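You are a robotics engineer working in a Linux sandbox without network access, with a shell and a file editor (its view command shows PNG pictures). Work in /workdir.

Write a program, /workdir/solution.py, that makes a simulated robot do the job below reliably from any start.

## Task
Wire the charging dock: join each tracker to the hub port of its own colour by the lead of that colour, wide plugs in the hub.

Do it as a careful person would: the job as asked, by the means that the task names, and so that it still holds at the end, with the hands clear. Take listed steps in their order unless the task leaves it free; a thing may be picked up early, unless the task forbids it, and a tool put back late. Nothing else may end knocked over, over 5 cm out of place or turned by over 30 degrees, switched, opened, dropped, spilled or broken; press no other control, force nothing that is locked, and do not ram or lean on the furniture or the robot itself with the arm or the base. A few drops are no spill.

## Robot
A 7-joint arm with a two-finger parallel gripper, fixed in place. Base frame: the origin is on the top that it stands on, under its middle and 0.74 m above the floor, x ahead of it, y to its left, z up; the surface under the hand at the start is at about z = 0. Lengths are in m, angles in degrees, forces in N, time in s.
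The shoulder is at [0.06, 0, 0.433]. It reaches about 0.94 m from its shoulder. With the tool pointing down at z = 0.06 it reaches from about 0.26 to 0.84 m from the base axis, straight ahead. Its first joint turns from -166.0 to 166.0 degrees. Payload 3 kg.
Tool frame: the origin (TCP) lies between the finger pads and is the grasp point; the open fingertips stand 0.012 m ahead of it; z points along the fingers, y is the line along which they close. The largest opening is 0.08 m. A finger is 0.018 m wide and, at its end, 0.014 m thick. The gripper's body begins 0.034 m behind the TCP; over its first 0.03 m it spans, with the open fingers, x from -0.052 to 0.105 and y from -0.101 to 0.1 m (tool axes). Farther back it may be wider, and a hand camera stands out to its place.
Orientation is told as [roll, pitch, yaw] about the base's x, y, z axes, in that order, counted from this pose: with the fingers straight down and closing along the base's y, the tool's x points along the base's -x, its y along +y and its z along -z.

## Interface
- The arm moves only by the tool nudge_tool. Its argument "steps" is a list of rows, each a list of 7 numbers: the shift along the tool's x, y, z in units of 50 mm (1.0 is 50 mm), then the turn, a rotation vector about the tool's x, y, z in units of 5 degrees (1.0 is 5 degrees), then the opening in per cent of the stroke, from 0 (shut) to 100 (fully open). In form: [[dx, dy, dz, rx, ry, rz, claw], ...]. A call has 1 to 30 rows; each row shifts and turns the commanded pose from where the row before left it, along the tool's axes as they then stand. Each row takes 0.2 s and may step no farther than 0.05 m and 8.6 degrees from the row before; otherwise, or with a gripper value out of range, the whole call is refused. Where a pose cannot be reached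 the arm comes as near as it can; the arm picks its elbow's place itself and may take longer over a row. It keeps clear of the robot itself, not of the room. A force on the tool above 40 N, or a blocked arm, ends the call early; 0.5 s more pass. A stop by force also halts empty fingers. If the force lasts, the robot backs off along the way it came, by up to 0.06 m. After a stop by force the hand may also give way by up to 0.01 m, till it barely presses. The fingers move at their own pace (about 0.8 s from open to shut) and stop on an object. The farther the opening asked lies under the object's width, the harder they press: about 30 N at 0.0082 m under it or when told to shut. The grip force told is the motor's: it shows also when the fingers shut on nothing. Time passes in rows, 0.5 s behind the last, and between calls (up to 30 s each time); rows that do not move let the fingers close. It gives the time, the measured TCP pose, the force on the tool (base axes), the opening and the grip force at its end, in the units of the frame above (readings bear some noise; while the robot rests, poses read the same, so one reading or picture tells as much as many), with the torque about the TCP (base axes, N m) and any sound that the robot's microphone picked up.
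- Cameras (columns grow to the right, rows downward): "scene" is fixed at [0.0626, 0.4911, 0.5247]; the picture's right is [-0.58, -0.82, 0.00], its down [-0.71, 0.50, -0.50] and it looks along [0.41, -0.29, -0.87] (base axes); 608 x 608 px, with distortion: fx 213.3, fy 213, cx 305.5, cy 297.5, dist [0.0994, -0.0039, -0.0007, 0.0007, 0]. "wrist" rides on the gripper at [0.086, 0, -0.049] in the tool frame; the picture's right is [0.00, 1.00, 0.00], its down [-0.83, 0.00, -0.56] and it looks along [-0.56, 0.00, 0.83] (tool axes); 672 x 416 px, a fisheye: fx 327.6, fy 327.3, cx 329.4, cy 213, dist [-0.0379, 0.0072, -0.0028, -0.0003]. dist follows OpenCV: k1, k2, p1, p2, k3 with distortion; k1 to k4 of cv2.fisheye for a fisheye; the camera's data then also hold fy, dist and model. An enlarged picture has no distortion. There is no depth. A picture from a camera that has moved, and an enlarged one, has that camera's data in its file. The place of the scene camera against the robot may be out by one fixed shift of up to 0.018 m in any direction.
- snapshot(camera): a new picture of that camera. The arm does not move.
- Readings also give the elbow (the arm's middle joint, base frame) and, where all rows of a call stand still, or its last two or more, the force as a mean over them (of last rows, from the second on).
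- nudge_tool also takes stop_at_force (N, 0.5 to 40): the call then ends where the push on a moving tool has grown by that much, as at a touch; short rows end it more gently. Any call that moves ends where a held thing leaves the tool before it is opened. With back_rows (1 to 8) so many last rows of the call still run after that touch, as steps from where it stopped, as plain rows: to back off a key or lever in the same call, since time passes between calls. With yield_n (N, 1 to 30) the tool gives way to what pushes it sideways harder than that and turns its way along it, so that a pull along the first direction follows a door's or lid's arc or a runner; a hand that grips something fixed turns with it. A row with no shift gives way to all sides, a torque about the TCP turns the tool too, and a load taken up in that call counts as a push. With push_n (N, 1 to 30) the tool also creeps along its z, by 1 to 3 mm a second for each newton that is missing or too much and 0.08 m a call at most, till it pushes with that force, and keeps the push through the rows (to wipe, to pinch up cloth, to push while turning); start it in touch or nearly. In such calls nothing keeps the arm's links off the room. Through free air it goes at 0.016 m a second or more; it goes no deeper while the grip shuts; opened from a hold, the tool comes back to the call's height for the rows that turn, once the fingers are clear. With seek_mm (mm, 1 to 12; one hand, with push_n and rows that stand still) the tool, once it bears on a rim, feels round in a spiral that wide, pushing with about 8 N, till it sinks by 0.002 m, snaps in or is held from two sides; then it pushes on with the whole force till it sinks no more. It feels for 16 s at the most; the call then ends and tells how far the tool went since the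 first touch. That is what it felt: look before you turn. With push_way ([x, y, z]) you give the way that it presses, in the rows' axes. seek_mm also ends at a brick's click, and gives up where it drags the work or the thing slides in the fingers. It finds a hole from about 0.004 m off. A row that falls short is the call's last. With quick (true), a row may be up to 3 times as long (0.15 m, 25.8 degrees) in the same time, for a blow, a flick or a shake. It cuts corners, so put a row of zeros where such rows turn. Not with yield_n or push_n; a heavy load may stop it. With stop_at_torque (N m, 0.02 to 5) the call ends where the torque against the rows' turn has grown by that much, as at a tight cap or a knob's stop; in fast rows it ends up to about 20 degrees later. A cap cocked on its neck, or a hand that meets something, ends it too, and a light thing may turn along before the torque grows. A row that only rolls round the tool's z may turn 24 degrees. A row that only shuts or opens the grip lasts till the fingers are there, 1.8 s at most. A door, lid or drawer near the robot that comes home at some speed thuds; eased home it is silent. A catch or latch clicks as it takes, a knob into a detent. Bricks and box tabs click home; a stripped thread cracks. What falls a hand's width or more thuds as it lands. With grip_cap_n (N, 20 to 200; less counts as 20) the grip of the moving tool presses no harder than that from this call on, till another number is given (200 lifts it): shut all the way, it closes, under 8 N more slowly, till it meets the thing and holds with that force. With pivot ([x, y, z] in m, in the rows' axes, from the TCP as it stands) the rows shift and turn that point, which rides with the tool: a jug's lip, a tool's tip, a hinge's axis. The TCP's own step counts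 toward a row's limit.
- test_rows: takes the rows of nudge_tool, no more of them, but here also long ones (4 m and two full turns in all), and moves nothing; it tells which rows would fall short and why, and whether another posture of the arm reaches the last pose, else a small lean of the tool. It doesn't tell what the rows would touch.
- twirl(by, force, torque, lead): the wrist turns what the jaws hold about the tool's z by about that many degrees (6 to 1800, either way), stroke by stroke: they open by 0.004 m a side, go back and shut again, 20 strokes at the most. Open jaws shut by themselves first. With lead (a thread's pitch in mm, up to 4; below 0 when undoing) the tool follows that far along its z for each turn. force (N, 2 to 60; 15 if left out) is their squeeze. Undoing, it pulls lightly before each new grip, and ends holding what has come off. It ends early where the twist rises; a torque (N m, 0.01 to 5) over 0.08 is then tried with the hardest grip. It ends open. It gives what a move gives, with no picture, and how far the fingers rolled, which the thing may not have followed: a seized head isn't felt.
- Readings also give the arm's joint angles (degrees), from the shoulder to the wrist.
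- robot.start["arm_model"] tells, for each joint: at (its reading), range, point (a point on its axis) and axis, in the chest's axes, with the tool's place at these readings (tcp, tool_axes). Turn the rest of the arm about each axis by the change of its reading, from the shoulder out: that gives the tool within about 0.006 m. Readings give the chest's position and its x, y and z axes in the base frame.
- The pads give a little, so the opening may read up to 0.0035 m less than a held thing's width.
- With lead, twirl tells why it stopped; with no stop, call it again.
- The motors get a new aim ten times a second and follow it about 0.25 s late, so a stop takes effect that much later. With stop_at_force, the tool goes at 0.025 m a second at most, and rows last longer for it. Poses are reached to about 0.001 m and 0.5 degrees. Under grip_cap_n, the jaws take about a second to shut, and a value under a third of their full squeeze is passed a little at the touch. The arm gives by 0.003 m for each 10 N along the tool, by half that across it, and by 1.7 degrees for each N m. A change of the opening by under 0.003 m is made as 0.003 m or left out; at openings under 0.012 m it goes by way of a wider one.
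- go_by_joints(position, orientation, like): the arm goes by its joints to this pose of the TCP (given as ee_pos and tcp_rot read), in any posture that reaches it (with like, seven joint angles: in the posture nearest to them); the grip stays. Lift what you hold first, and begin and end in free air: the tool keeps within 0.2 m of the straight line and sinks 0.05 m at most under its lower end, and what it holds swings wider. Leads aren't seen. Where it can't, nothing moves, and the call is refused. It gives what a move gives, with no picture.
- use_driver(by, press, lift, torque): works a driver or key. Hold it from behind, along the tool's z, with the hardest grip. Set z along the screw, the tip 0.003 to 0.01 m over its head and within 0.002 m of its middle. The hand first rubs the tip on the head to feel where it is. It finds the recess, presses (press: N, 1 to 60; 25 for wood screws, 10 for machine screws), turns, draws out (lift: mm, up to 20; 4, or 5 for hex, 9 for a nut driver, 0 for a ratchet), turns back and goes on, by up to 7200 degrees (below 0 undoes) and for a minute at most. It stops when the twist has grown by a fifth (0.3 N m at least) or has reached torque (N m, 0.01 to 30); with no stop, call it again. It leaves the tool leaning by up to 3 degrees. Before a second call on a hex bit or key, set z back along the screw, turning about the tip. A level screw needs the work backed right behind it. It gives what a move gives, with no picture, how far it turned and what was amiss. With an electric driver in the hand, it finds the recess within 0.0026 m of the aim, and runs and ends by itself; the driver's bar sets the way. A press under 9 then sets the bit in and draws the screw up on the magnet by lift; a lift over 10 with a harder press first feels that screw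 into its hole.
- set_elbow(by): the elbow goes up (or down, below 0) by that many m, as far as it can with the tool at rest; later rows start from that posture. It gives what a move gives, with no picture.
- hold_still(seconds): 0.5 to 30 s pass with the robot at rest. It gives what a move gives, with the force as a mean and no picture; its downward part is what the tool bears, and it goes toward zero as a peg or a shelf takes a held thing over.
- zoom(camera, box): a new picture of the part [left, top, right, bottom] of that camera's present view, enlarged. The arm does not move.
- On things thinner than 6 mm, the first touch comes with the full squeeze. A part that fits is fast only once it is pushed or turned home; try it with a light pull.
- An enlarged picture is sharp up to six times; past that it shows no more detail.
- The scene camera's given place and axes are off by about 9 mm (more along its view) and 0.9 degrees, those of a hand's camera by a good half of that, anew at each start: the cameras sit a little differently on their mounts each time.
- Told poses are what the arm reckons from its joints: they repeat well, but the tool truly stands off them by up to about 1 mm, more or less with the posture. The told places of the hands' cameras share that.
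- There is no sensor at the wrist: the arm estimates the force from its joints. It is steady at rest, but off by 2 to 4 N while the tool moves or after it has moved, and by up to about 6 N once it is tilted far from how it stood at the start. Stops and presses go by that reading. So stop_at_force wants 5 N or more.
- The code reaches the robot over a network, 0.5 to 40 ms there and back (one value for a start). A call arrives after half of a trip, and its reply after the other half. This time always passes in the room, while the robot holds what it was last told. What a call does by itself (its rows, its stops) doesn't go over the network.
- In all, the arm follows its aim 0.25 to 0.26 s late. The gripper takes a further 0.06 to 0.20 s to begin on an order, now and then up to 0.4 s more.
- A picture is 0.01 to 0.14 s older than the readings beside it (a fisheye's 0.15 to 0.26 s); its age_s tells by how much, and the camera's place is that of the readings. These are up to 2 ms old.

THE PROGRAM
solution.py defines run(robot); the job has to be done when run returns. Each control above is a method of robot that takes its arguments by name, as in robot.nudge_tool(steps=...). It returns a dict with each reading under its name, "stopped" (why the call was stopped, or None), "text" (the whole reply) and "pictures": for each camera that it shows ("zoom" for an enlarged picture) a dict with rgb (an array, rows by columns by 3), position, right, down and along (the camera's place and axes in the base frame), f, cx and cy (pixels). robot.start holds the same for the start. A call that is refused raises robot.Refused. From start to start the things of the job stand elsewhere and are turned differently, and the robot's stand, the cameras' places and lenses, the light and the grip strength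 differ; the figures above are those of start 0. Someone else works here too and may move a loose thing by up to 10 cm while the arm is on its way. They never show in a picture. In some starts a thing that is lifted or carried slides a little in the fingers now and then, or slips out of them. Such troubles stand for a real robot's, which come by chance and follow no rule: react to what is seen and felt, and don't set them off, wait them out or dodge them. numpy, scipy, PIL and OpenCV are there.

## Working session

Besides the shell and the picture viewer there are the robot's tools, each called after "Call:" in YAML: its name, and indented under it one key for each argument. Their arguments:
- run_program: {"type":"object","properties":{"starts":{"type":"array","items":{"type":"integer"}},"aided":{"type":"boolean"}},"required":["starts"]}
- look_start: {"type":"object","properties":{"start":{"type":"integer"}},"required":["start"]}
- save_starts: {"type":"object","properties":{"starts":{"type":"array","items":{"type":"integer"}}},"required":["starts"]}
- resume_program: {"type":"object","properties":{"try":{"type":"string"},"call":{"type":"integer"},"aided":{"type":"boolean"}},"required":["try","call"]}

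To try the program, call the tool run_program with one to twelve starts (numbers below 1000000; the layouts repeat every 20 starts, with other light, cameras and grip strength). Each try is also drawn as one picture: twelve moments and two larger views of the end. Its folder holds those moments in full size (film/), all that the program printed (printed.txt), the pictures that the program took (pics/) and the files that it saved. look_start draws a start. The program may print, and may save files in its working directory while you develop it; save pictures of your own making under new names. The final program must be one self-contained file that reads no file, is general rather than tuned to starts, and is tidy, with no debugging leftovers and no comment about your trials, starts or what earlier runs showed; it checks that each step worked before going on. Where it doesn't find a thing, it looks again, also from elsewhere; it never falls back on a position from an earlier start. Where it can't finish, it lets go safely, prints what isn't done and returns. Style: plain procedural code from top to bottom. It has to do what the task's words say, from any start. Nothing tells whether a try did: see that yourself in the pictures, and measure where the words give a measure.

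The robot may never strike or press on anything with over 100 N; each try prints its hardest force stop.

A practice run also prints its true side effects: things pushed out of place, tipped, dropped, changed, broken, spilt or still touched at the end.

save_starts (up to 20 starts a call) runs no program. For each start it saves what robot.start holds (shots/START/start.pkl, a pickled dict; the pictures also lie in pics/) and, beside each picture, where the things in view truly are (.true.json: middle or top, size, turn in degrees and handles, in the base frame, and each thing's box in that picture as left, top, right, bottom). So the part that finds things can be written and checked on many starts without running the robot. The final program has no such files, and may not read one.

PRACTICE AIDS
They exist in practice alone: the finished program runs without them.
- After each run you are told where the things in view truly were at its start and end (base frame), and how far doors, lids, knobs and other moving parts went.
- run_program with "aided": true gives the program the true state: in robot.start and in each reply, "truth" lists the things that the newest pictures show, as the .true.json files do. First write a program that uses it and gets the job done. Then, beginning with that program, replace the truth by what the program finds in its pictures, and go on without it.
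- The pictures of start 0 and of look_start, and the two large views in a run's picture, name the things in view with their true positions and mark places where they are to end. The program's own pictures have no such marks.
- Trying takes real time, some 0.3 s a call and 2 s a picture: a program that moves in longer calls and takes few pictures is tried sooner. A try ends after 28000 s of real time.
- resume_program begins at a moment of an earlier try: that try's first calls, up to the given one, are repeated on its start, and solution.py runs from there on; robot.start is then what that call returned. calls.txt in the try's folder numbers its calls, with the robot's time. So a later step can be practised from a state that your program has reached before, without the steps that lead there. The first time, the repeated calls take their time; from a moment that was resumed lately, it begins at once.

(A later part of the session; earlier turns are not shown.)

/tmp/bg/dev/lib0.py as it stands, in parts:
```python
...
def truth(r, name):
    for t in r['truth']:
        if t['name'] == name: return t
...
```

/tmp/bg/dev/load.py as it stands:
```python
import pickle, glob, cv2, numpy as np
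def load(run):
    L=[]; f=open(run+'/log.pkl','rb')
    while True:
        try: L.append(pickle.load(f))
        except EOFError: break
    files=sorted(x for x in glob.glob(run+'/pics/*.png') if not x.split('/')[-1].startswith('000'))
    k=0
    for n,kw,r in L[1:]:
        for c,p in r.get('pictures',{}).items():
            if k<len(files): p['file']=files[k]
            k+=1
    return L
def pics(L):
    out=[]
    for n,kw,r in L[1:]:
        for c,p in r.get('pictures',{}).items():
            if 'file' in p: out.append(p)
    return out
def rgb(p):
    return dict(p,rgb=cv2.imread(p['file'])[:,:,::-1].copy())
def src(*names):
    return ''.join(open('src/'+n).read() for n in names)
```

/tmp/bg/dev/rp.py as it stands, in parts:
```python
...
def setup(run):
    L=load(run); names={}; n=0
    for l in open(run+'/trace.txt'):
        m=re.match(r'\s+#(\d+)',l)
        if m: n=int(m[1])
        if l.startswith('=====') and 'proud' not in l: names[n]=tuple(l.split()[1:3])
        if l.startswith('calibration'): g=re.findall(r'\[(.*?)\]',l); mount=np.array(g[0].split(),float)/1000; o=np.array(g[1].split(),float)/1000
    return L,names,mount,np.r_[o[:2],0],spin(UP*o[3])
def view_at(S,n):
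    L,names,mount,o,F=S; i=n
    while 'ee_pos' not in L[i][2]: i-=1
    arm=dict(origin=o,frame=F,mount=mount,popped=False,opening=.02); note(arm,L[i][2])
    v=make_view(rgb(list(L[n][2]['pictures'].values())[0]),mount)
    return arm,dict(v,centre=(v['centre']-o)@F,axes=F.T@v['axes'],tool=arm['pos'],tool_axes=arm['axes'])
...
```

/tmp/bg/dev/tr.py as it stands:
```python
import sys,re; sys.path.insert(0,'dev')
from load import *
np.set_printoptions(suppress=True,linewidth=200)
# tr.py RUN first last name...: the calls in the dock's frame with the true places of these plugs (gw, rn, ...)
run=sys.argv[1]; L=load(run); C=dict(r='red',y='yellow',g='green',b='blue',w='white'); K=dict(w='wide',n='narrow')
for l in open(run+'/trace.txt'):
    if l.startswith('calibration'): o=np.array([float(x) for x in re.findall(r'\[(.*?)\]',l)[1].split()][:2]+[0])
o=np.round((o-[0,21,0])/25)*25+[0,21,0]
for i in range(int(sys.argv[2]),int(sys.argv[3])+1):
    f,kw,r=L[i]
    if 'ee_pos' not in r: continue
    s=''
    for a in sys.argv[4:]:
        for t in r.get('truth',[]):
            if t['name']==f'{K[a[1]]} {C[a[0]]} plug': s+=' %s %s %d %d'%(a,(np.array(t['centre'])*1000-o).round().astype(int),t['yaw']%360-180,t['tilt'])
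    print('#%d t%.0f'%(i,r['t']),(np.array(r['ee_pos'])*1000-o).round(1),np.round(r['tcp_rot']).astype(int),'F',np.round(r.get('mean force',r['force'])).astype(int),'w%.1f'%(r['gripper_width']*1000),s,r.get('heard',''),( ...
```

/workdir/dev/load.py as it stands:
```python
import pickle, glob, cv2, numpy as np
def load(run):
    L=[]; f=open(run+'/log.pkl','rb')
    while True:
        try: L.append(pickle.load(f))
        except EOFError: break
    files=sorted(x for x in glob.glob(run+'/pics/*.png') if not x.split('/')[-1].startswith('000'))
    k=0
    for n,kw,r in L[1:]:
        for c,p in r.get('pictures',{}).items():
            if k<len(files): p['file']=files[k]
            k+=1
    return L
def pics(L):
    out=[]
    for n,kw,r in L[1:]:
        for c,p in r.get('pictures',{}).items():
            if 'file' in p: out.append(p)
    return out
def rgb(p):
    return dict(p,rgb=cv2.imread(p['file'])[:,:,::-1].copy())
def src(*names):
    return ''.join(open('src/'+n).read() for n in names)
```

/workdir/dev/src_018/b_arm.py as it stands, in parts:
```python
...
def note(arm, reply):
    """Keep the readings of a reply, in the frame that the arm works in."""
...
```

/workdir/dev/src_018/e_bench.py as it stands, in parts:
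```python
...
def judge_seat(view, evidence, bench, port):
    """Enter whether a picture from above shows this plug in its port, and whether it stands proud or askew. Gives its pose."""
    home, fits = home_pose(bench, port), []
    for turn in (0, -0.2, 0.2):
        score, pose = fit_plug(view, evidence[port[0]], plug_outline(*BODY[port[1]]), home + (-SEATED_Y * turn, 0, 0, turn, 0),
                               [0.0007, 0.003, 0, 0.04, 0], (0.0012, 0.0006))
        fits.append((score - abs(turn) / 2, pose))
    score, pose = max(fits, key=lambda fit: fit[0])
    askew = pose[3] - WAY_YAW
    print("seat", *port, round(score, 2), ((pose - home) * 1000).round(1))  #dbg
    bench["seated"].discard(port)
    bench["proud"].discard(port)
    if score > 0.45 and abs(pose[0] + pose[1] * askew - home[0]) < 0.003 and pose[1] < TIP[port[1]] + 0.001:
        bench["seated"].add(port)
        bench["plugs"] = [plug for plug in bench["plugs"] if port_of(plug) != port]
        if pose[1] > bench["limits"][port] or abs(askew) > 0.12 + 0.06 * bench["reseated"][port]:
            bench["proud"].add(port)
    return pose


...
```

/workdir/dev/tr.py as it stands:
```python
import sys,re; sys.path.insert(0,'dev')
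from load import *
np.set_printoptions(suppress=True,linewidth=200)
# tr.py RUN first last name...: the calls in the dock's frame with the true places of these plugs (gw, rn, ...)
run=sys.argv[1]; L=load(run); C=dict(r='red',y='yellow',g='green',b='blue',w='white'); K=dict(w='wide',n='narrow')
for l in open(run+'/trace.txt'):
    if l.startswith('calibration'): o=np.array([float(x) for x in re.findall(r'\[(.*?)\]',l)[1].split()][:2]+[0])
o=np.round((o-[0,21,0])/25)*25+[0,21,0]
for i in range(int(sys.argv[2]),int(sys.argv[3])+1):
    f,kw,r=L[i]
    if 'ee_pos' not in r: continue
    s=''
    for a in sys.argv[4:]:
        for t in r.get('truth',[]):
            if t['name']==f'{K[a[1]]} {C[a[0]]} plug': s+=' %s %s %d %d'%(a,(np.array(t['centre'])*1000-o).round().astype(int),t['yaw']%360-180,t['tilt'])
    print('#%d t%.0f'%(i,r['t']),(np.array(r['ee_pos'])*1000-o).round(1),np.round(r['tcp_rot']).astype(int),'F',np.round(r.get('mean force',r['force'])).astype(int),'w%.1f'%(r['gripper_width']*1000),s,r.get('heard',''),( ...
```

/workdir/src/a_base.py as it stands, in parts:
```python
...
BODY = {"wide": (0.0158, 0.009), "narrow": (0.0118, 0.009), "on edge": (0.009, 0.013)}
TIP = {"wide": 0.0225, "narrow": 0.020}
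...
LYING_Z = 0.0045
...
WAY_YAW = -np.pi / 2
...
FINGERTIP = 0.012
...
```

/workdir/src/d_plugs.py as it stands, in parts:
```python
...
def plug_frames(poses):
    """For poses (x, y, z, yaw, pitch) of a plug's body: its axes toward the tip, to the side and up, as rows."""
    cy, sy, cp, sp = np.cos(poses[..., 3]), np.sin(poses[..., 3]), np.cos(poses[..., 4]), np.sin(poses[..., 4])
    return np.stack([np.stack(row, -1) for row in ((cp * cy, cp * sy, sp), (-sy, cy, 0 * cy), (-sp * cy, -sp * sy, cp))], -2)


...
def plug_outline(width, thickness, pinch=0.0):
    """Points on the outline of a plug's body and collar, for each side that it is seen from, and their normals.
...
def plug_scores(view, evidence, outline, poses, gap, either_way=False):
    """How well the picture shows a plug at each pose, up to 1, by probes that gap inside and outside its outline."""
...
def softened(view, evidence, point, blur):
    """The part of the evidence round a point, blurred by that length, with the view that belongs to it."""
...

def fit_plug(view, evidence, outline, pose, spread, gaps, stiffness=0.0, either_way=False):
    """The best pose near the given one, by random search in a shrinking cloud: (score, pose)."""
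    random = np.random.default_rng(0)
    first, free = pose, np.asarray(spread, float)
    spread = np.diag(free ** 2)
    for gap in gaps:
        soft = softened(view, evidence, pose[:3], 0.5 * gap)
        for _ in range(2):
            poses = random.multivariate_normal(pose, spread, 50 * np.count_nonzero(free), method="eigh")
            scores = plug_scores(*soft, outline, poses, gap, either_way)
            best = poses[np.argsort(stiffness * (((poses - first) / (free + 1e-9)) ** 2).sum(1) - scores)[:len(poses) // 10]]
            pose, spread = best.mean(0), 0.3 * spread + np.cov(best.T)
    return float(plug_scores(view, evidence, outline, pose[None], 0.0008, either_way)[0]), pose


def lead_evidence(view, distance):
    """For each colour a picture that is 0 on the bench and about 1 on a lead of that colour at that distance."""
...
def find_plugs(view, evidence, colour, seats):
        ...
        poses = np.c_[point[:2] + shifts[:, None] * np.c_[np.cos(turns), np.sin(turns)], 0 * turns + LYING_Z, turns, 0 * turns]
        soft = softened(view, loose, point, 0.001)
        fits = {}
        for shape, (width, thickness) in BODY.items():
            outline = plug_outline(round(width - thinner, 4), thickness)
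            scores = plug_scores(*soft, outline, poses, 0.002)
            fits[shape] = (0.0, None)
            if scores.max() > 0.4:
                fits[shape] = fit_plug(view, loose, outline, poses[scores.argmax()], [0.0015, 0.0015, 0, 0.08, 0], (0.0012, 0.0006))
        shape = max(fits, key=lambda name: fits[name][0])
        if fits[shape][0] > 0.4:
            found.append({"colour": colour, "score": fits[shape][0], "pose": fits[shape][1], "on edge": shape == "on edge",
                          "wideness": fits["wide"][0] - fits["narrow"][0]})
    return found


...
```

```bash
cd /workdir; python3 - <<'E'
def sub(f,a,b):
    s=open(f).read(); assert s.count(a)==1,(f,a,s.count(a)); open(f,'w').write(s.replace(a,b))
sub('src/d_plugs.py','''def fit_plug(view, evidence, outline, pose, spread, gaps, stiffness=0.0, either_way=False):
    """The best pose near the given one, by random search in a shrinking cloud: (score, pose)."""
    random = np.random.default_rng(0)
    first, free = pose, np.asarray(spread, float)
    spread = np.diag(free ** 2)
    for gap in gaps:
        soft = softened(view, evidence, pose[:3], 0.5 * gap)
        for _ in range(2):
            poses = random.multivariate_normal(pose, spread, 50 * np.count_nonzero(free), method="eigh")
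            scores = plug_scores(*soft, outline, poses, gap, either_way)
            best = poses[np.argsort(stiffness * (((poses - first) / (free + 1e-9)) ** 2).sum(1) - scores)[:len(poses) // 10]]
            pose, spread = best.mean(0), 0.3 * spread + np.cov(best.T)
    return float(plug_scores(view, evidence, outline, pose[None], 0.0008, either_way)[0]), pose
''','''def level_play(x, y, yaw):
    """The likely changes of a plug's pose that keep it level, as rows."""
    return np.array([[x, 0, 0, 0, 0], [0, y, 0, 0, 0], [0, 0, 0, yaw, 0]])


def fit_plug(view, evidence, outline, first, play, gaps, stiffness=0.0, either_way=False):
    """The best pose that the rows of play lead to from the first one, by random search in a shrinking cloud: (score, pose)."""
    random = np.random.default_rng(0)
    middle, spread, pose = np.zeros(len(play)), np.eye(len(play)), first
    for gap in gaps:
        soft = softened(view, evidence, pose[:3], 0.5 * gap)
        for _ in range(2):
            shares = random.multivariate_normal(middle, spread, 50 * len(play), method="eigh")
            scores = plug_scores(*soft, outline, first + shares @ play, gap, either_way)
            best = shares[np.argsort(stiffness * (shares ** 2).sum(1) - scores)[:len(shares) // 10]]
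            middle, spread = best.mean(0), 0.3 * spread + np.cov(best.T)
        pose = first + middle @ play
    return float(plug_scores(view, evidence, outline, pose[None], 0.0008, either_way)[0]), pose
''')
sub('src/d_plugs.py','[0.0015, 0.0015, 0, 0.08, 0]','level_play(0.0015, 0.0015, 0.08)')
sub('src/e_bench.py','[0.0007, 0.003, 0, 0.04, 0]','level_play(0.0007, 0.003, 0.04)')
E
cat > dev/ih2.py <<'E'
"""Collect the in-hand pictures of aided runs with the truth."""
import sys,pickle; sys.path.insert(0,'dev')
exec(open('dev/rp.py').read().split("if __name__")[0])
out=[]
for run in sorted(glob.glob('runs/01[3458]_start*')):
    try: S=setup(run)
    except Exception: continue
    L=S[0]; n=0; first=True
    for l in open(run+'/trace.txt'):
        m=re.match(r'\s+#(\d+)',l)
        if m: n=int(m[1]); done=False
        if l.startswith('====='): w=l.split(); port=(w[1],w[2]); att=0; hold='collar'; place=-0.0236
        if l.startswith('grip'): w=l.split(); hold=w[1]; place=float(w[3])/1000
        if l.startswith('in hand') and not done:
            done=True
            t=[t for t in L[n][2].get('truth',[]) if t['name']==f'{port[1]} {port[0]} plug']
            if not t or 'file' not in list(L[n][2]['pictures'].values())[0]: continue
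            arm,v=view_at(S,n); t=t[0]
            i=n
            while not (L[i][0]=='nudge_tool' and L[i][1]['steps'][-1][6]>1): i-=1
            a2=dict(origin=S[3],frame=S[4],popped=False); note(a2,L[i+1][2]); tipz=(a2['pos']+FINGERTIP*a2['axes'][:,2])[2]
            z0=[x for x in re.findall(r'\[(.*?)\]',[q for q in open(run+'/trace.txt') if q.startswith('calibration')][-1])[1].split()][2]
            tip=arm['pos']+FINGERTIP*arm['axes'][:,2]
            exp=np.r_[tip[0],tip[1]+place,tip[2]-tipz+LYING_Z+float(z0)/1000,WAY_YAW,0]
            white=port[0]=='white'
            out.append(dict(run=run[-2:],n=n,port=port,hold=hold,place=place,att=att,view={k:x for k,x in v.items()},ev=lead_evidence(v,0.085)['light' if white else port[0]],exp=exp,width=arm['width'],
                 true=np.r_[(np.array(t['centre'])-S[3])@S[4],np.radians(t['yaw']+90),np.radians(t['tilt']-90)]))
            att+=1
pickle.dump(out,open('/tmp/ih.pkl','wb')); print(len(out))
E
python3 dev/ih2.py
cat > dev/ih3.py <<'E'
import sys,pickle,glob; import numpy as np
exec(''.join(open(f).read() for f in sorted(glob.glob('src/[a-z]_*.py'))))
np.set_printoptions(suppress=True,linewidth=220,precision=1)
D=pickle.load(open('/tmp/ih.pkl','rb')); gaps=(0.002,0.001,0.0005,0.0003); R=[]
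tip=lambda p,k:(p[:3]+TIP[k]*plug_frames(p)[0])*1000
for d in D:
    k=d['port'][1]; white=d['port'][0]=='white'; o=plug_outline(*BODY[k],0.0004*(d['width']>0.009)); v,e=d['view'],d['ev']
    s0,p0=fit_plug(v,e,o,d['exp'],level_play(0.0015,0.005,0.05),gaps,0.002,white)
    s1,p1=fit_plug(v,e,o,p0,np.diag([0.001,0.004,0.004,0.04,0.15]),gaps,0.004,white)
    arm_=0.016 if d['hold']=='collar' else -d['place']
    s2,p2=fit_plug(v,e,o,p0,np.vstack([level_play(0.001,0.002,0.04),[0,0,0.12*arm_,0,0.12]]),gaps,0.004,white)
    s3,p3=fit_plug(v,e,o,p0,np.vstack([level_play(0.001,0.002,0.04),[0,0,0.12*arm_,0,0.12],[0,-0.0008,0.001,0,0]]),gaps,0.01,white)
    t=tip(d['true'],k); E=[tip(p,k)-t for p in (p0,p1,p2,p3)]
    R.append((white,d['hold']=='collar',k=='wide',d['att'],np.degrees(d['true'][4]),s0,s1,s2,s3,*[x[2] for x in E],E[0][0],E[0][1],E[2][1],np.degrees(p2[4])))
    if abs(np.degrees(d['true'][4]))>2.5 or abs(E[0][2])>1.5 or abs(E[2][2])>2: print(d['run'],d['n'],d['port'],d['hold'],d['att'],'pitch %.0f est %.0f %.0f %.0f'%tuple(np.degrees([d['true'][4],p1[4],p2[4],p3[4]])),'s %.2f %.2f %.2f %.2f'%(s0,s1,s2,s3),'dz',np.array([x[2] for x in E]))
R=np.array(R,float); pickle.dump(R,open('/tmp/R.pkl','wb'))
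for name,m in (('all',R[:,0]>-1),('white',R[:,0]==1),('col body',(R[:,0]==0)&(R[:,1]==0)),('col collar',(R[:,0]==0)&(R[:,1]==1)),('wide',R[:,2]==1),('narrow',R[:,2]==0)):
    print(name,m.sum(),'dz med',np.median(R[m,9:13],0),'sd',R[m,9:13].std(0),'x,y0,y2',np.median(R[m,13:16],0),R[m,13:16].std(0))
E
python3 dev/ih3.py
```

```text
Traceback (most recent call last):
  File "/workdir/dev/ih2.py", line 13, in <module>
    if l.startswith('grip'): w=l.split(); hold=w[1]; place=float(w[3])/1000
                                                           ~~~~~^^^^^^
ValueError: could not convert string to float: '0.0,'
Traceback (most recent call last):
  File "/workdir/dev/ih3.py", line 4, in <module>
    D=pickle.load(open('/tmp/ih.pkl','rb')); gaps=(0.002,0.001,0.0005,0.0003); R=[]
                  ~~~~^^^^^^^^^^^^^^^^^^^^
FileNotFoundError: [Errno 2] No such file or directory: '/tmp/ih.pkl'
```

```bash
cd /workdir; grep -h '^grip' runs/013_start21/trace.txt | head -3; grep -h '^grip' runs/014_start41/trace.txt | head -3;  sed -i "s/runs\/01\[3458\]_start/runs\/01[458]_start/" dev/ih2.py; python3 dev/ih2.py && python3 dev/ih3.py
```

```text
grip ([-0.004, 14.0, 0.0, 0.031, 0.022, 1.0, 0.448], 3.57) 4.01 refused 0
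grip ([-0.004, 14.0, 0.0, 0.0, 0.018, 1.0, 0.0], 0.0) 0.0 refused 0
grip ([-0.004, 14.0, 0.0, 0.0, 0.018, 1.0, 0.0], 0.0) 0.03 refused 0
grip body at 0 tilt 25 turn 10 roll 0 open 22 run-in 21 step [0. 0.] out [0. 0.] price 1.39 refused 0
grip body at 0 tilt 25 turn 0 roll 0 open 22 run-in 21 step [0. 0.] out [0. 0.] price 0.66 refused 0
grip body at 0 tilt 14 turn 0 roll 0 open 18 run-in 0 step [0. 0.] out [0. 0.] price 0.00 refused 0
128
41 58 ('red', 'narrow') body 0 pitch 0 est -5 -6 -3 s 0.84 0.78 0.79 0.78 dz [ 1.9  1.3 -0.2  1.5]
41 73 ('red', 'wide') collar 0 pitch 9 est 7 5 6 s 0.62 0.76 0.78 0.77 dz [-7.  -1.  -3.4 -1.8]
41 133 ('blue', 'wide') body 0 pitch -9 est -9 -14 -11 s 0.69 0.91 0.92 0.92 dz [ 2.5  1.5 -3.  -0.4]
41 181 ('blue', 'narrow') body 0 pitch 3 est 4 1 2 s 0.92 0.84 0.89 0.87 dz [0.  3.8 0.4 0.9]
41 262 ('white', 'narrow') body 0 pitch -5 est -11 -10 -9 s 0.87 1.08 1.08 1.08 dz [ 2.1 -2.6 -1.2 -1.3]
43 243 ('white', 'narrow') body 0 pitch -3 est -6 -3 -3 s 1.07 1.05 1.08 1.08 dz [-0.4 -4.5 -1.4 -1.9]
46 31 ('yellow', 'narrow') body 0 pitch 1 est -2 -7 -3 s 0.84 0.80 0.80 0.81 dz [-0.7  0.4 -3.  -1. ]
46 102 ('blue', 'narrow') body 0 pitch 0 est -8 -8 -4 s 0.79 0.78 0.79 0.74 dz [ 0.1 -3.2 -2.6 -1.6]
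44 28 ('yellow', 'narrow') body 0 pitch 0 est -4 -8 -5 s 0.74 0.85 0.83 0.85 dz [ 0.3  2.  -2.4  0. ]
44 254 ('red', 'wide') collar 0 pitch 0 est -3 -4 -3 s 0.84 0.86 0.87 0.86 dz [ 0.6 -0.7 -2.1 -0.9]
44 281 ('green', 'wide') collar 0 pitch 0 est -8 -7 -7 s 0.44 0.60 0.60 0.60 dz [-3.7 -9.5 -8.5 -8.6]
44 328 ('green', 'wide') collar 0 pitch -1 est -2 0 -0 s 0.44 0.43 0.43 0.44 dz [-3.6 -7.4 -3.4 -3.9]
44 344 ('green', 'wide') collar 0 pitch 0 est -15 -14 -13 s 0.44 0.63 0.63 0.65 dz [ -4.1 -14.  -13.6 -13. ]
44 347 ('green', 'wide') collar 1 pitch 30 est 6 -1 -1 s 0.47 0.52 0.47 0.48 dz [-26.4 -26.  -27.1 -26.9]
44 407 ('green', 'wide') collar 0 pitch 11 est 7 9 7 s 0.44 0.52 0.53 0.54 dz [-8.9 -2.  -2.9 -3. ]
47 28 ('yellow', 'narrow') body 0 pitch 0 est -5 -6 -3 s 0.84 0.82 0.85 0.79 dz [-0.  -1.4 -2.3 -0.8]
47 91 ('white', 'wide') collar 0 pitch 0 est -8 -11 -9 s 1.00 1.01 1.05 1.02 dz [ 0.4 -3.3 -6.7 -4.7]
47 107 ('white', 'narrow') body 0 pitch 0 est -12 -14 -12 s 0.93 1.03 1.02 1.02 dz [-0.7 -4.1 -5.6 -4.6]
47 173 ('red', 'narrow') body 1 pitch -3 est -2 -0 -0 s 0.96 0.96 0.96 0.96 dz [2.4 0.9 2.3 2.4]
47 195 ('red', 'narrow') body 0 pitch -12 est -13 -16 -14 s 0.57 0.82 0.82 0.83 dz [ 1.  -2.3 -4.4 -2.6]
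50 43 ('blue', 'narrow') body 0 pitch 0 est -9 -9 -9 s 0.76 0.84 0.85 0.85 dz [ 0.9 -1.6 -2.4 -1.9]
50 108 ('red', 'narrow') body 0 pitch 0 est -2 -8 -2 s 0.80 0.84 0.80 0.85 dz [ 0.5  2.3 -2.3  0.7]
50 128 ('red', 'wide') collar 1 pitch 4 est 4 3 4 s 0.86 0.91 0.91 0.90 dz [-2.6  0.8 -0.5  0.6]
50 151 ('red', 'wide') collar 1 pitch 4 est 3 0 3 s 0.90 0.92 0.91 0.91 dz [-4.2  0.3 -4.  -0.8]
50 268 ('white', 'narrow') body 0 pitch -1 est -8 -7 -7 s 1.00 1.05 1.03 1.02 dz [-2.1 -5.8 -4.7 -4.3]
50 297 ('red', 'wide') collar 0 pitch 1 est -3 -6 3 s 0.48 0.62 0.52 0.59 dz [-4.9 -1.  -8.7 -0.5]
50 301 ('red', 'wide') collar 1 pitch 2 est -3 14 8 s 0.46 0.66 0.59 0.59 dz [-7.1 -3.   2.6 -0.9]
50 350 ('red', 'wide') collar 0 pitch 0 est -7 -7 -7 s 0.39 0.52 0.53 0.53 dz [-4.2 -8.2 -9.1 -8.2]
62 104 ('red', 'wide') collar 0 pitch -5 est -7 -11 -7 s 0.76 0.90 0.94 0.91 dz [ 0.7 -1.8 -6.7 -2.6]
62 176 ('yellow', 'narrow') body 0 pitch 0 est -3 -5 -2 s 0.85 0.79 0.80 0.83 dz [-0.8  0.6 -2.6 -0.8]
62 207 ('blue', 'narrow') body 0 pitch 0 est -8 -5 -3 s 0.73 0.82 0.82 0.83 dz [-1.6 -4.4 -3.2 -2.8]
62 341 ('white', 'narrow') body 0 pitch -3 est -8 -8 -7 s 0.97 1.10 1.10 1.10 dz [ 0.2 -2.7 -2.6 -1.7]
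62 354 ('white', 'narrow') body 0 pitch -4 est -7 -4 -3 s 0.95 0.94 0.91 0.96 dz [ 0.6 -0.8 -0.7  0.1]
65 62 ('green', 'wide') body 0 pitch 3 est 2 2 2 s 0.76 0.87 0.88 0.88 dz [-1.9 -1.3 -0.9 -1.1]
65 83 ('yellow', 'narrow') body 0 pitch 1 est -1 -8 -3 s 0.86 0.82 0.85 0.80 dz [ 0.2  2.4 -2.5  0. ]
65 98 ('yellow', 'wide') body 0 pitch -2 est -1 -4 -3 s 0.85 0.89 0.91 0.89 dz [-1.2  0.4 -2.8 -1. ]
65 129 ('blue', 'narrow') body 0 pitch 0 est -3 -5 -4 s 0.76 0.79 0.82 0.81 dz [-0.8 -0.2 -2.5 -1.7]
68 67 ('yellow', 'narrow') body 0 pitch 4 est -0 -2 -2 s 0.82 0.81 0.81 0.81 dz [-0.5  0.  -1.1 -0.8]
73 44 ('yellow', 'narrow') body 0 pitch 0 est -5 -7 -6 s 0.83 0.80 0.82 0.80 dz [ 0.  -0.3 -2.5 -1.7]
73 72 ('green', 'narrow') body 0 pitch -4 est -3 -7 -5 s 0.72 0.90 0.91 0.91 dz [ 1.2  2.8 -1.3  0.4]
73 100 ('green', 'wide') body 0 pitch -12 est -15 -18 -16 s 0.52 0.85 0.86 0.85 dz [ 0.4 -3.3 -6.6 -4.6]
73 165 ('red', 'narrow') collar 1 pitch -3 est -3 -6 -4 s 0.84 0.94 0.94 0.93 dz [ 1.7  1.2 -2.3  0.1]
73 185 ('red', 'narrow') body 0 pitch -6 est -4 -7 -5 s 0.53 0.60 0.57 0.61 dz [ 0.7  3.4 -1.7 -0.3]
73 246 ('blue', 'wide') body 0 pitch 4 est 3 1 2 s 0.65 0.78 0.75 0.79 dz [-5.7 -1.3 -5.2 -3.3]
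73 260 ('blue', 'narrow') body 0 pitch 0 est -9 -9 -4 s 0.82 0.85 0.85 0.80 dz [-0.6 -3.6 -3.7 -1.7]
73 337 ('white', 'wide') collar 0 pitch 0 est -1 -5 -3 s 0.79 0.96 0.99 0.93 dz [-1.6  1.  -5.2 -2.3]
79 43 ('yellow', 'narrow') body 0 pitch -3 est -9 -12 -4 s 0.69 0.86 0.87 0.85 dz [ 1.2  0.3 -3.   1. ]
79 77 ('green', 'wide') body 0 pitch -25 est -31 -20 -3 s 0.50 0.97 0.56 0.52 dz [ 2.3 -1.3 -5.4  2.1]
79 189 ('white', 'narrow') collar 1 pitch -2 est -11 -7 -4 s 0.98 1.04 1.02 0.98 dz [ 1.1 -1.2 -3.6 -1.2]
79 207 ('white', 'narrow') body 0 pitch -1 est -10 -10 -6 s 1.02 1.05 0.97 1.01 dz [ 0.4 -3.7 -3.1 -1.3]
79 211 ('white', 'narrow') body 1 pitch 10 est -10 -19 -3 s 0.96 1.01 1.01 0.96 dz [ -3.3  -1.8 -10.   -4.3]
all 128 dz med [ 0.  -0.5 -0.9 -0.4] sd [2.9 3.5 3.4 3. ] x,y0,y2 [-0.   0.1 -0.2] [ 1.3 10.3 10.1]
white 26 dz med [ 0.2 -1.2 -1.1 -1. ] sd [1.1 2.5 2.6 1.7] x,y0,y2 [0.1 0.2 0.5] [0.9 8.4 8.1]
col body 73 dz med [ 0.   0.1 -0.9 -0.1] sd [1.1 2.1 1.6 1.2] x,y0,y2 [ 0.1 -0.1 -0.3] [0.7 5.5 5.5]
col collar 29 dz med [-0.3 -0.7 -0.5 -0.7] sd [5.3 5.7 6.  5.6] x,y0,y2 [-0.3  0.3  0.4] [ 2.2 17.  16.8]
wide 67 dz med [-0.1 -0.8 -0.4 -0.5] sd [3.8 4.  4.4 3.9] x,y0,y2 [-0.   1.2  1.2] [ 1.6 14.  13.8]
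narrow 61 dz med [ 0.2  0.2 -1.2 -0.1] sd [0.9 2.5 1.8 1.4] x,y0,y2 [ 0.1 -0.6 -1. ] [0.8 1.2 1.1]
```

```bash
cd /workdir; python3 dev/tr.py runs/018_start62 131 160 rn yn | cut -c1-190; python3 dev/rp.py runs/018_start62 133 139 148 runs/018_start68 139 145 162
```

```text
#132 t228 [ 63.4 136.6 131.6] [ 0 22 90] F [-1  2 -2] w15.4  rn [118  15  34] 1 90 yn [84 58  5] 61 90  
#135 t233 [95.6 53.9 56.6] [ 11  14 153] F [ 0  1 -2] w18.4  rn [118  15  34] 1 90 yn [84 58  5] 61 90  
#136 t236 [96.7 54.9 22.5] [ 11  14 153] F [-1  1  2] w18.4  rn [118  16  31] 0 101 yn [81 54  5] 63 90  row 8: the force on the tool changed by as much a
#137 t237 [96.3 54.6 88.8] [ 11  14 153] F [-2  0 -2] w18.4  rn [118  16  32] 0 96 yn [81 54  5] 63 90  
#138 t240 [ 62.9 136.5 131.1] [ 0 22 90] F [ 0  0 -2] w18.4  rn [118  16  32] 0 96 yn [81 54  5] 63 90  
#141 t245 [91.2 53.3 57.3] [ 11   7 155] F [-1  1 -1] w18.4  rn [118  16  32] 0 96 yn [81 54  5] 63 90  
#142 t248 [91.4 54.9 21.2] [ 11   7 155] F [-1 -1  3] w18.3  rn [118  18  27] 1 109 yn [81 54  5] 63 90  row 9: the force on the tool changed by as much a
#143 t249 [82.5 56.5 20.7] [ 11   7 155] F [ 1 -3  4] w17.8  rn [114  18  26] 9 111 yn [81 54  5] 63 90  
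#144 t250 [81.4 58.5 21.3] [ 11   7 155] F [0 1 3] w0.0  rn [114  18  26] 10 111 yn [78 50  4] 61 90  
#145 t252 [81.2 57.9 22.1] [ 12   7 155] F [-2 -2  0] w17.7  rn [114  18  27] 11 110 yn [78 50  5] 61 90  
#146 t253 [81.5 56.7 87.7] [ 11   7 155] F [-1 -1 -2] w18.0  rn [114  18  27] 11 110 yn [78 50  5] 61 90  
#147 t256 [ 60.2 136.6 131.1] [ 0 22 90] F [-1  1 -2] w18.0  rn [114  18  27] 11 110 yn [78 50  5] 61 90  
#150 t261 [-16.8  99.3  56.7] [  0   7 147] F [-1  0  0] w12.0  rn [114  18  27] 11 110 yn [78 50  5] 61 90  
#151 t264 [-16.6  99.2  13.3] [  0   7 147] F [-2  0 -2] w12.0  rn [114  18  27] 11 110 yn [78 50  5] 61 90  
#152 t265 [-17.   99.2  13.2] [  0   7 147] F [-2  0 -2] w2.4  rn [114  18  27] 11 110 yn [78 50  5] 61 90  
#153 t269 [-70.  127.1  53.4] [  0   7 147] F [-1  0 -1] w2.4  rn [113  18  27] 12 109 yn [16 72 12] 72 72  
#155 t271 [-68.  228.3  91.2] [  0   7 147] F [-1  0 -1] w2.4  rn [113  18  27] 13 109 yn [-52 143  33] 165 51  
#156 t274 [-68.5 228.7  56.4] [ 0  7 86] F [ 0 -1 -1] w2.4  rn [113  18  27] 13 109 yn [-52 130  12] 26 71  
#157 t276 [-67.4 229.   16.4] [ 0  7 86] F [-1  0  3] w2.4  rn [113  18  27] 13 109 yn [-57 123   5] 3 90  row 9: the force on the tool changed by as much a
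#158 t277 [-69.2 228.7  16.1] [ 0  7 86] F [-2  0  4] w12.3  rn [113  18  27] 14 108 yn [-57 123   5] 3 90  
#159 t279 [-67.7 230.2  89. ] [ 0  7 85] F [-1 -1 -2] w12.4  rn [113  18  27] 14 108 yn [-62 146  12] 10 57  
#160 t281 [-66.  192.5 122.2] [ 0 32 90] F [-2  0 -2] w12.4  rn [113  18  27] 14 108 yn [-57 127   5] -23 90  
133 yellow narrow grip body at -5 tilt 14 turn 0 roll -11 open 18 run-in 20 out [-30.  17.] price 4.18 refused 0
139 yellow narrow grip body at -5 tilt 14 turn 0 roll -11 open 18 run-in 21 out [-32.  16.] price 2.72 refused 0
148 yellow narrow grip body at 0 tilt 14 turn 0 roll -11 open 18 run-in 0 out [-9.  5.] price 2.13 refused 0
139 red wide grip collar at -23 tilt 7 turn 0 roll 0 open 12 run-in -2 out [0. 0.] price 0.50 refused 0
145 red wide grip collar at -23 tilt 7 turn 0 roll 0 open 12 run-in -1 out [0. 0.] price 0.50 refused 0
162 red narrow grip body at -5 tilt 14 turn 0 roll 0 open 18 run-in 0 out [ 1. 24.] price 0.36 refused 0
```

View /tmp/m.png

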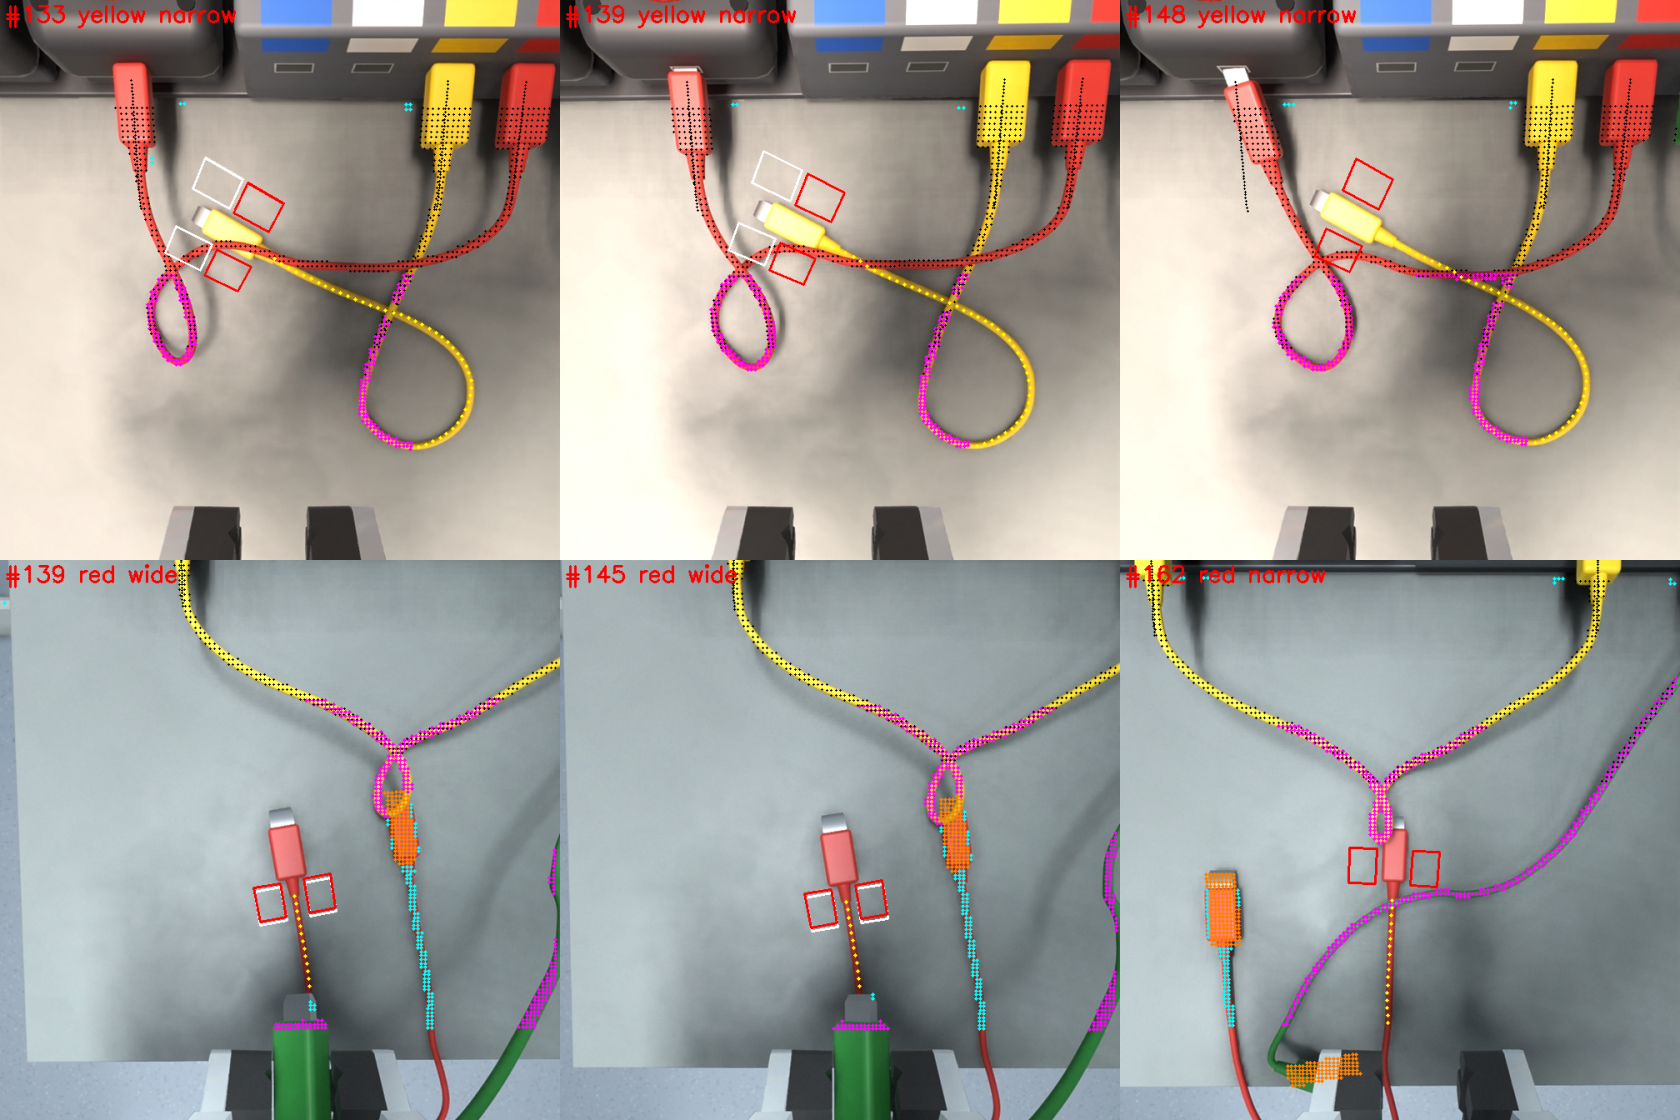

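```bash
cd /workdir; python3 dev/tr.py runs/018_start73 334 347 ww | cut -c1-190; python3 dev/tr.py runs/018_start68 102 140 gn | cut -c1-190; python3 dev/tr.py runs/018_start68 241 262 ww | cut -c1-190;
```

```text
#334 t620 [ 69.  173.3  16.3] [   0    7 -147] F [0 1 2] w4.6  ww [ 91 187   7] -58 90  
#335 t622 [ 47.6 159.7  28.3] [   0    7 -147] F [1 1 0] w4.6  ww [ 70 174  18] -58 90  
#336 t626 [28.9 78.6 89.7] [ 0  7 90] F [-1  1  0] w4.6  ww [29 53 80] -179 90  
#338 t628 [29.5 48.3 43.5] [ 0  9 88] F [1 0 1] w4.6  ww [29 22 34] 179 90  
#339 t646 [27.3 40.  41.2] [ 0  9 89] F [0 8 0] w1.5  ww [28 15 30] -178 101  
#340 t648 [27.4 40.6 41.7] [ 0  9 89] F [0 1 2] w12.5  ww [29 15 33] -179 94  
#341 t649 [26.3 38.9 88.8] [ 0  9 89] F [0 0 0] w12.5  ww [29 15 33] -179 93  
#342 t650 [ 29.  119.6 131.5] [ 0 22 90] F [-1  0  0] w12.5  ww [29 15 33] -179 93  
#344 t652 [ 29.1 119.5 131.6] [ 0 22 90] F [-1  0  0] w12.5  ww [29 15 33] -179 93  
#346 t655 [187.1 225.3 123.1] [ 0 32 90] F [ 0 -1  0] w12.5  ww [29 15 33] -179 93  
#104 t178 [-149.7   53.2   56.8] [ 0 35 74] F [-2 -1  1] w17.8  gn [-149   51   12] -177 73  
#105 t181 [-148.8   53.8   15.3] [ 0 35 74] F [-2  0  0] w17.8  gn [-151   50   11] 177 76  
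#106 t182 [-148.9   53.7   15.2] [ 0 35 74] F [-2  0  0] w14.3  gn [-150   50   11] 175 77  
#107 t182 [-148.9   53.7   15.2] [ 0 35 74] F [-2  0  0] w18.3  gn [-151   51   11] 176 76  
#108 t184 [-149.5   53.6   90.1] [ 0 35 74] F [-1  0 -3] w18.3  gn [-148   50   11] -176 74  
#109 t186 [-143.8  136.5  132.3] [ 0 22 90] F [-2 -2 -3] w18.3  gn [-148   50   11] -176 74  
#112 t190 [-148.    53.2   57.4] [ 0 35 74] F [ 0 -1 -2] w18.3  gn [-148   50   11] -176 74  
#113 t192 [-148.3   53.6   15.3] [ 0 35 74] F [-2  0 -1] w18.3  gn [-150   51   11] -180 76  
#114 t193 [-148.4   53.5   15.1] [ 0 35 74] F [-2  0 -1] w13.9  gn [-149   51   11] -180 76  
#115 t194 [-148.4   53.5   15.1] [ 0 35 74] F [-1  0 -1] w18.7  gn [-150   52   11] -180 76  
#116 t196 [-148.5   53.3   90.2] [ 0 35 74] F [ 0  0 -2] w18.7  gn [-148   51   11] -176 75  
#117 t198 [-231.7  191.6  185.9] [ 0 29 90] F [ 0 -2 -3] w18.7  gn [-148   51   11] -176 75  
#119 t201 [-20.  191.4 184.7] [ 0 29 90] F [-3 -1 -2] w18.7  gn [-148   51   11] -176 75  
#121 t205 [190.5 191.6 185.3] [ 0 29 90] F [-2 -1 -1] w18.7  gn [-148   51   11] -176 75  
#123 t208 [-148.2  135.8  133. ] [ 0 22 90] F [ 0 -1 -2] w18.7  gn [-148   51   11] -176 75  
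#126 t213 [-147.1   54.9   56.9] [-4 30 56] F [0 0 0] w24.9  gn [-148   51   11] -176 75  
#127 t215 [-147.8   55.7   17.1] [-4 30 56] F [-1  0 -1] w24.9  gn [-151   52   11] 175 76  
#128 t216 [-147.9   55.5   16.9] [-4 30 56] F [-1  0 -1] w8.4  gn [-151   50   10] -136 77  
#130 t221 [155.  152.9  91.1] [  -4   30 -154] F [-2  0  0] w8.4  gn [161 156  84] 14 77  
#131 t226 [225.6 190.3  91.8] [  -4   30 -154] F [-2 -2 -2] w8.4  gn [231 193  85] 14 77  row 23: the force on the tool changed by as much 
#132 t227 [208.8 181.2  56.7] [  -5   30 -154] F [-2 -1  0] w8.4  gn [214 184  50] 12 77  
#133 t229 [209.3 181.9  17. ] [  -5   30 -154] F [-2 -1  1] w8.4  gn [215 185  10] 12 77  
#134 t230 [209.4 181.9  16.8] [  -5   30 -154] F [-2 -1  1] w14.5  gn [213 184  11] -48 73  
#135 t232 [207.3 180.8  89.6] [  -5   30 -154] F [-2 -1 -2] w14.5  gn [210 183  84] -48 73  
#136 t236 [188.5 217.  121. ] [ 1 32 90] F [-8 -7 -4] w14.5  gn [189 213 116] -167 76  
#138 t238 [144.  225.4 125.6] [ 0 32 90] F [-2 -1 -2] w14.5  gn [144 222 120] -167 75  
#243 t419 [-229.3   69.6   56.7] [  4  30 113] F [-2 -1 -1] w22.4  ww [-228   63    5] 21 90  
#244 t421 [-229.8   69.5   17.2] [  4  30 113] F [-1  0 -1] w22.4  ww [-228   63    5] 21 90  
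#245 t422 [-229.8   69.6   17.3] [  4  30 113] F [-1  0 -1] w15.2  ww [-228   63    5] 21 90  
#247 t423 [-215.9   75.2   90.5] [  5  30 112] F [-3 -2 -3] w0.0  ww [-227   58    5] 21 90  row 4: the held thing left the tool; the commande
#248 t424 [-215.8   75.2   90.5] [  5  30 112] F [-3 -2 -2] w12.1  ww [-227   58    5] 21 90  
#249 t426 [-216.5   77.7   90.6] [  5  30 112] F [-2  0 -1] w12.1  ww [-227   58    5] 21 90  
#250 t427 [-192.4  155.9  126.5] [ 0 29 90] F [-2 -1 -4] w12.1  ww [-227   58    5] 21 90  
#252 t429 [-235.7  140.4  130.5] [ 0 23 90] F [ 0  0 -2] w12.1  ww [-227   58    5] 21 90  
#255 t434 [-234.4   75.3   57. ] [  0  30 111] F [-2 -1 -1] w22.0  ww [-227   58    5] 21 90  
#256 t436 [-233.1   75.8   15.7] [  0  30 111] F [-2  0 -2] w22.0  ww [-227   58    5] 21 90  
#257 t437 [-233.2   75.9   15.8] [  0  30 111] F [-2  0 -2] w14.7  ww [-226   58    5] 20 90  
#259 t439 [-190.2   77.7   57.8] [  0  30 107] F [-2 -2 -2] w14.7  ww [-185   60   47] 16 90  
#260 t442 [-190.3   78.    16.4] [  0  30 107] F [-2 -1 -1] w14.7  ww [-185   60    5] 16 90  
#261 t443 [-190.3   78.    16.4] [  0  30 107] F [-1 -1 -1] w18.7  ww [-185   60    5] 16 90  
#262 t445 [-190.9   79.4   91.4] [  0  30 107] F [-1  0 -3] w18.7  ww [-185   60    5] 16 90  
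```

```bash
cd /workdir; cat dev/x1.py; grep -v '^  #' runs/016_start44/trace.txt | cut -c1-200; echo; grep -v '^  #' runs/017_start44/trace.txt | cut -c1-200; grep '^  #' runs/016_start44/trace.txt | cut -c1-200 | head -12
```

```text
def run(robot):
    port=('green','wide'); arm,bench=setup(robot,44,[port,('red','wide'),('red','narrow')])
    for sign in (1,-1):
        plug,view,evidence,top=see(arm,bench,port)
        if top<0.012: return
        roll_over(arm,plug,port,sign)
    see(arm,bench,port)
 true [-104.  176.    8.] -127.0 90 [0.0, 0.018] tcp [-123.9  236.7  122.2] w 0.0125 [0.4, 0.2, 1.2]
===== 0.74 [-102.5  176.4] 54 False 0.13
 true [-104.  176.    8.] -127.0 90 [0.0, 0.018] tcp [-104.5  235.9  122.6] w 0.0125 [-0.7, 0.8, 0.7]
down true [-103.  176.    8.] -126.0 90 [0.0, 0.018] tcp [-109.5  172.2   30. ] w 0.0 [-1.0, -0.1, 2.8]
half true [-102.  176.    4.] -124.0 90 [0.0, 0.01] tcp [-100.8  182.6   21.4] w 0.0 [-1.4, -1.3, 1.6]
rolled true [-95. 186.   3.] -124.0 90 [0.0, 0.009] tcp [-93.2 193.3  21. ] w 0.0 [-2.6, -4.4, 4.8]
lifted true [-97. 181.   8.] -118.0 90 [0.0, 0.018] tcp [-93.4 193.3  88.3] w 0.0 [1.0, -0.7, 0.2]
 true [-97. 181.   8.] -118.0 90 [0.0, 0.018] tcp [-93.4 193.3  88.3] w 0.0 [1.0, -0.7, 0.2]
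===== 0.72 [-96. 182.] 62 False 0.09
 true [-97. 181.   8.] -118.0 90 [0.0, 0.018] tcp [-98.  237.4 122.2] w 0.0 [-0.4, -0.4, 0.5]
down true [-98. 181.   8.] -116.0 91 [0.0, 0.019] tcp [-95.2 189.1  30.2] w 0.0 [-0.1, 0.1, 4.7]
half true [-99. 176.   7.] 107.0 90 [0.0, 0.016] tcp [-101.2  176.5   27.9] w 0.0 [-0.5, -0.3, 6.7]
rolled true [-105.  165.    7.] 63.0 90 [0.0, 0.016] tcp [-107.5  165.5   28. ] w 0.0 [0.9, 2.7, 6.0]
lifted true [-103.  171.    8.] -117.0 90 [0.0, 0.018] tcp [-108.7  164.6   88. ] w 0.0 [0.1, 0.2, -0.5]
 true [-103.  171.    8.] -117.0 90 [0.0, 0.018] tcp [-108.7  164.6   88. ] w 0.0 [0.1, 0.2, -0.5]
===== 0.74 [-101.3  171.4] 64 False 0.13

 true [-104.  176.    8.] -127.0 90 [0.0, 0.018] tcp [-123.9  236.7  122.2] w 0.0125 [0.4, 0.2, 1.2]
===== 0.74 [-102.5  176.4] 54 False 0.14
held true [-102.  178.    8.] 121.0 86 [-0.001, 0.019] tcp [-103.5  177.8   13. ] w 0.0086 [0.7, -2.1, 1.3]
out true [-56. 144.  35.] -175.0 86 [0.026, 0.045] tcp [-58.  142.8  39.8] w 0.0086 [-0.2, -0.2, 0.7]
taut true [ 57. 191.  33.] -170.0 86 [0.024, 0.044] tcp [ 55.4 190.4  37.8] w 0.0086 [-2.3, -4.0, 0.2]
stopped in row 4: the force on the tool changed by as much as was asked; the commanded pose now lies on the row's line, as far along as the tool got
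down true [ 47. 187.   7.] -155.0 89 [0.0, 0.017] tcp [ 45.8 186.4  13. ] w 0.0082 [-1.2, -2.1, 2.7]
free true [ 38. 186.   4.] -85.0 90 [0.0, 0.009] tcp [ 43.2 185.5  90.4] w 0.0125 [-0.7, -0.4, 1.3]
 true [ 38. 186.   4.] -85.0 90 [0.0, 0.009] tcp [ 43.2 185.5  90.4] w 0.0125 [-0.7, -0.4, 1.3]
===== 0.98 [ 38.6 186.2] 95 False 0.34
  #1 400.4 [0.2716, 0.508, 0.1232] [0.2, 31.7, 90.3] F [-0.7, 0.8, 0.7] w 0.0125 0.1 [56, 46, 16, 98, -23, 70, -6]  
  #2 zoom {'camera': 'wrist', 'box': [165, 5, 495, 335]}
  #3 403.9 [0.2658, 0.4442, 0.0577] [-0.1, 1.7, 143.8] F [-1.3, -0.4, 2.1] w 0.0 22.2 [42, 41, 17, 129, -49, 17, -42]  
  #4 406.1 [0.2666, 0.4443, 0.0306] [-0.1, 1.7, 143.8] F [-1.0, -0.1, 2.8] w 0.0 22.1 [44, 45, 14, 126, -51, 15, -40]  stopped in row 9: the force on the tool changed by as much as was asked; the comm
  #5 409.4 [0.2753, 0.4548, 0.0219] [-0.1, 1.7, 143.8] F [-1.4, -1.3, 1.6] w 0.0 21.6 [44, 47, 14, 123, -51, 16, -41]  
  #6 412.8 [0.2829, 0.4655, 0.0215] [0.0, 1.6, 143.8] F [-2.6, -4.4, 4.8] w 0.0 21.9 [43, 49, 15, 121, -49, 18, -43]  
  #7 zoom {'camera': 'wrist', 'box': [200, 156, 460, 416]}
  #8 414.8 [0.2827, 0.4655, 0.0888] [-0.1, 1.7, 143.7] F [1.0, -0.7, 0.2] w 0.0 21.8 [37, 39, 22, 127, -44, 22, -47]  
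  #9 417.1 [0.2781, 0.5096, 0.1227] [-0.2, 32.3, 90.1] F [-0.4, -0.4, 0.5] w 0.0 22.0 [56, 47, 16, 96, -23, 71, -6]  
  #10 zoom {'camera': 'wrist', 'box': [165, 5, 495, 335]}
  #11 420.9 [0.2801, 0.4604, 0.0568] [0.1, 2.0, 152.5] F [-0.3, -1.0, 1.5] w 0.0 21.7 [39, 43, 20, 125, -50, 20, -51]  
  #12 423.0 [0.2809, 0.4613, 0.0307] [0.0, 2.0, 152.5] F [-0.1, 0.1, 4.7] w 0.0 22.2 [41, 47, 17, 122, -52, 18, -49]  stopped in row 8: the force on the tool changed by as much as was asked; the comma
```

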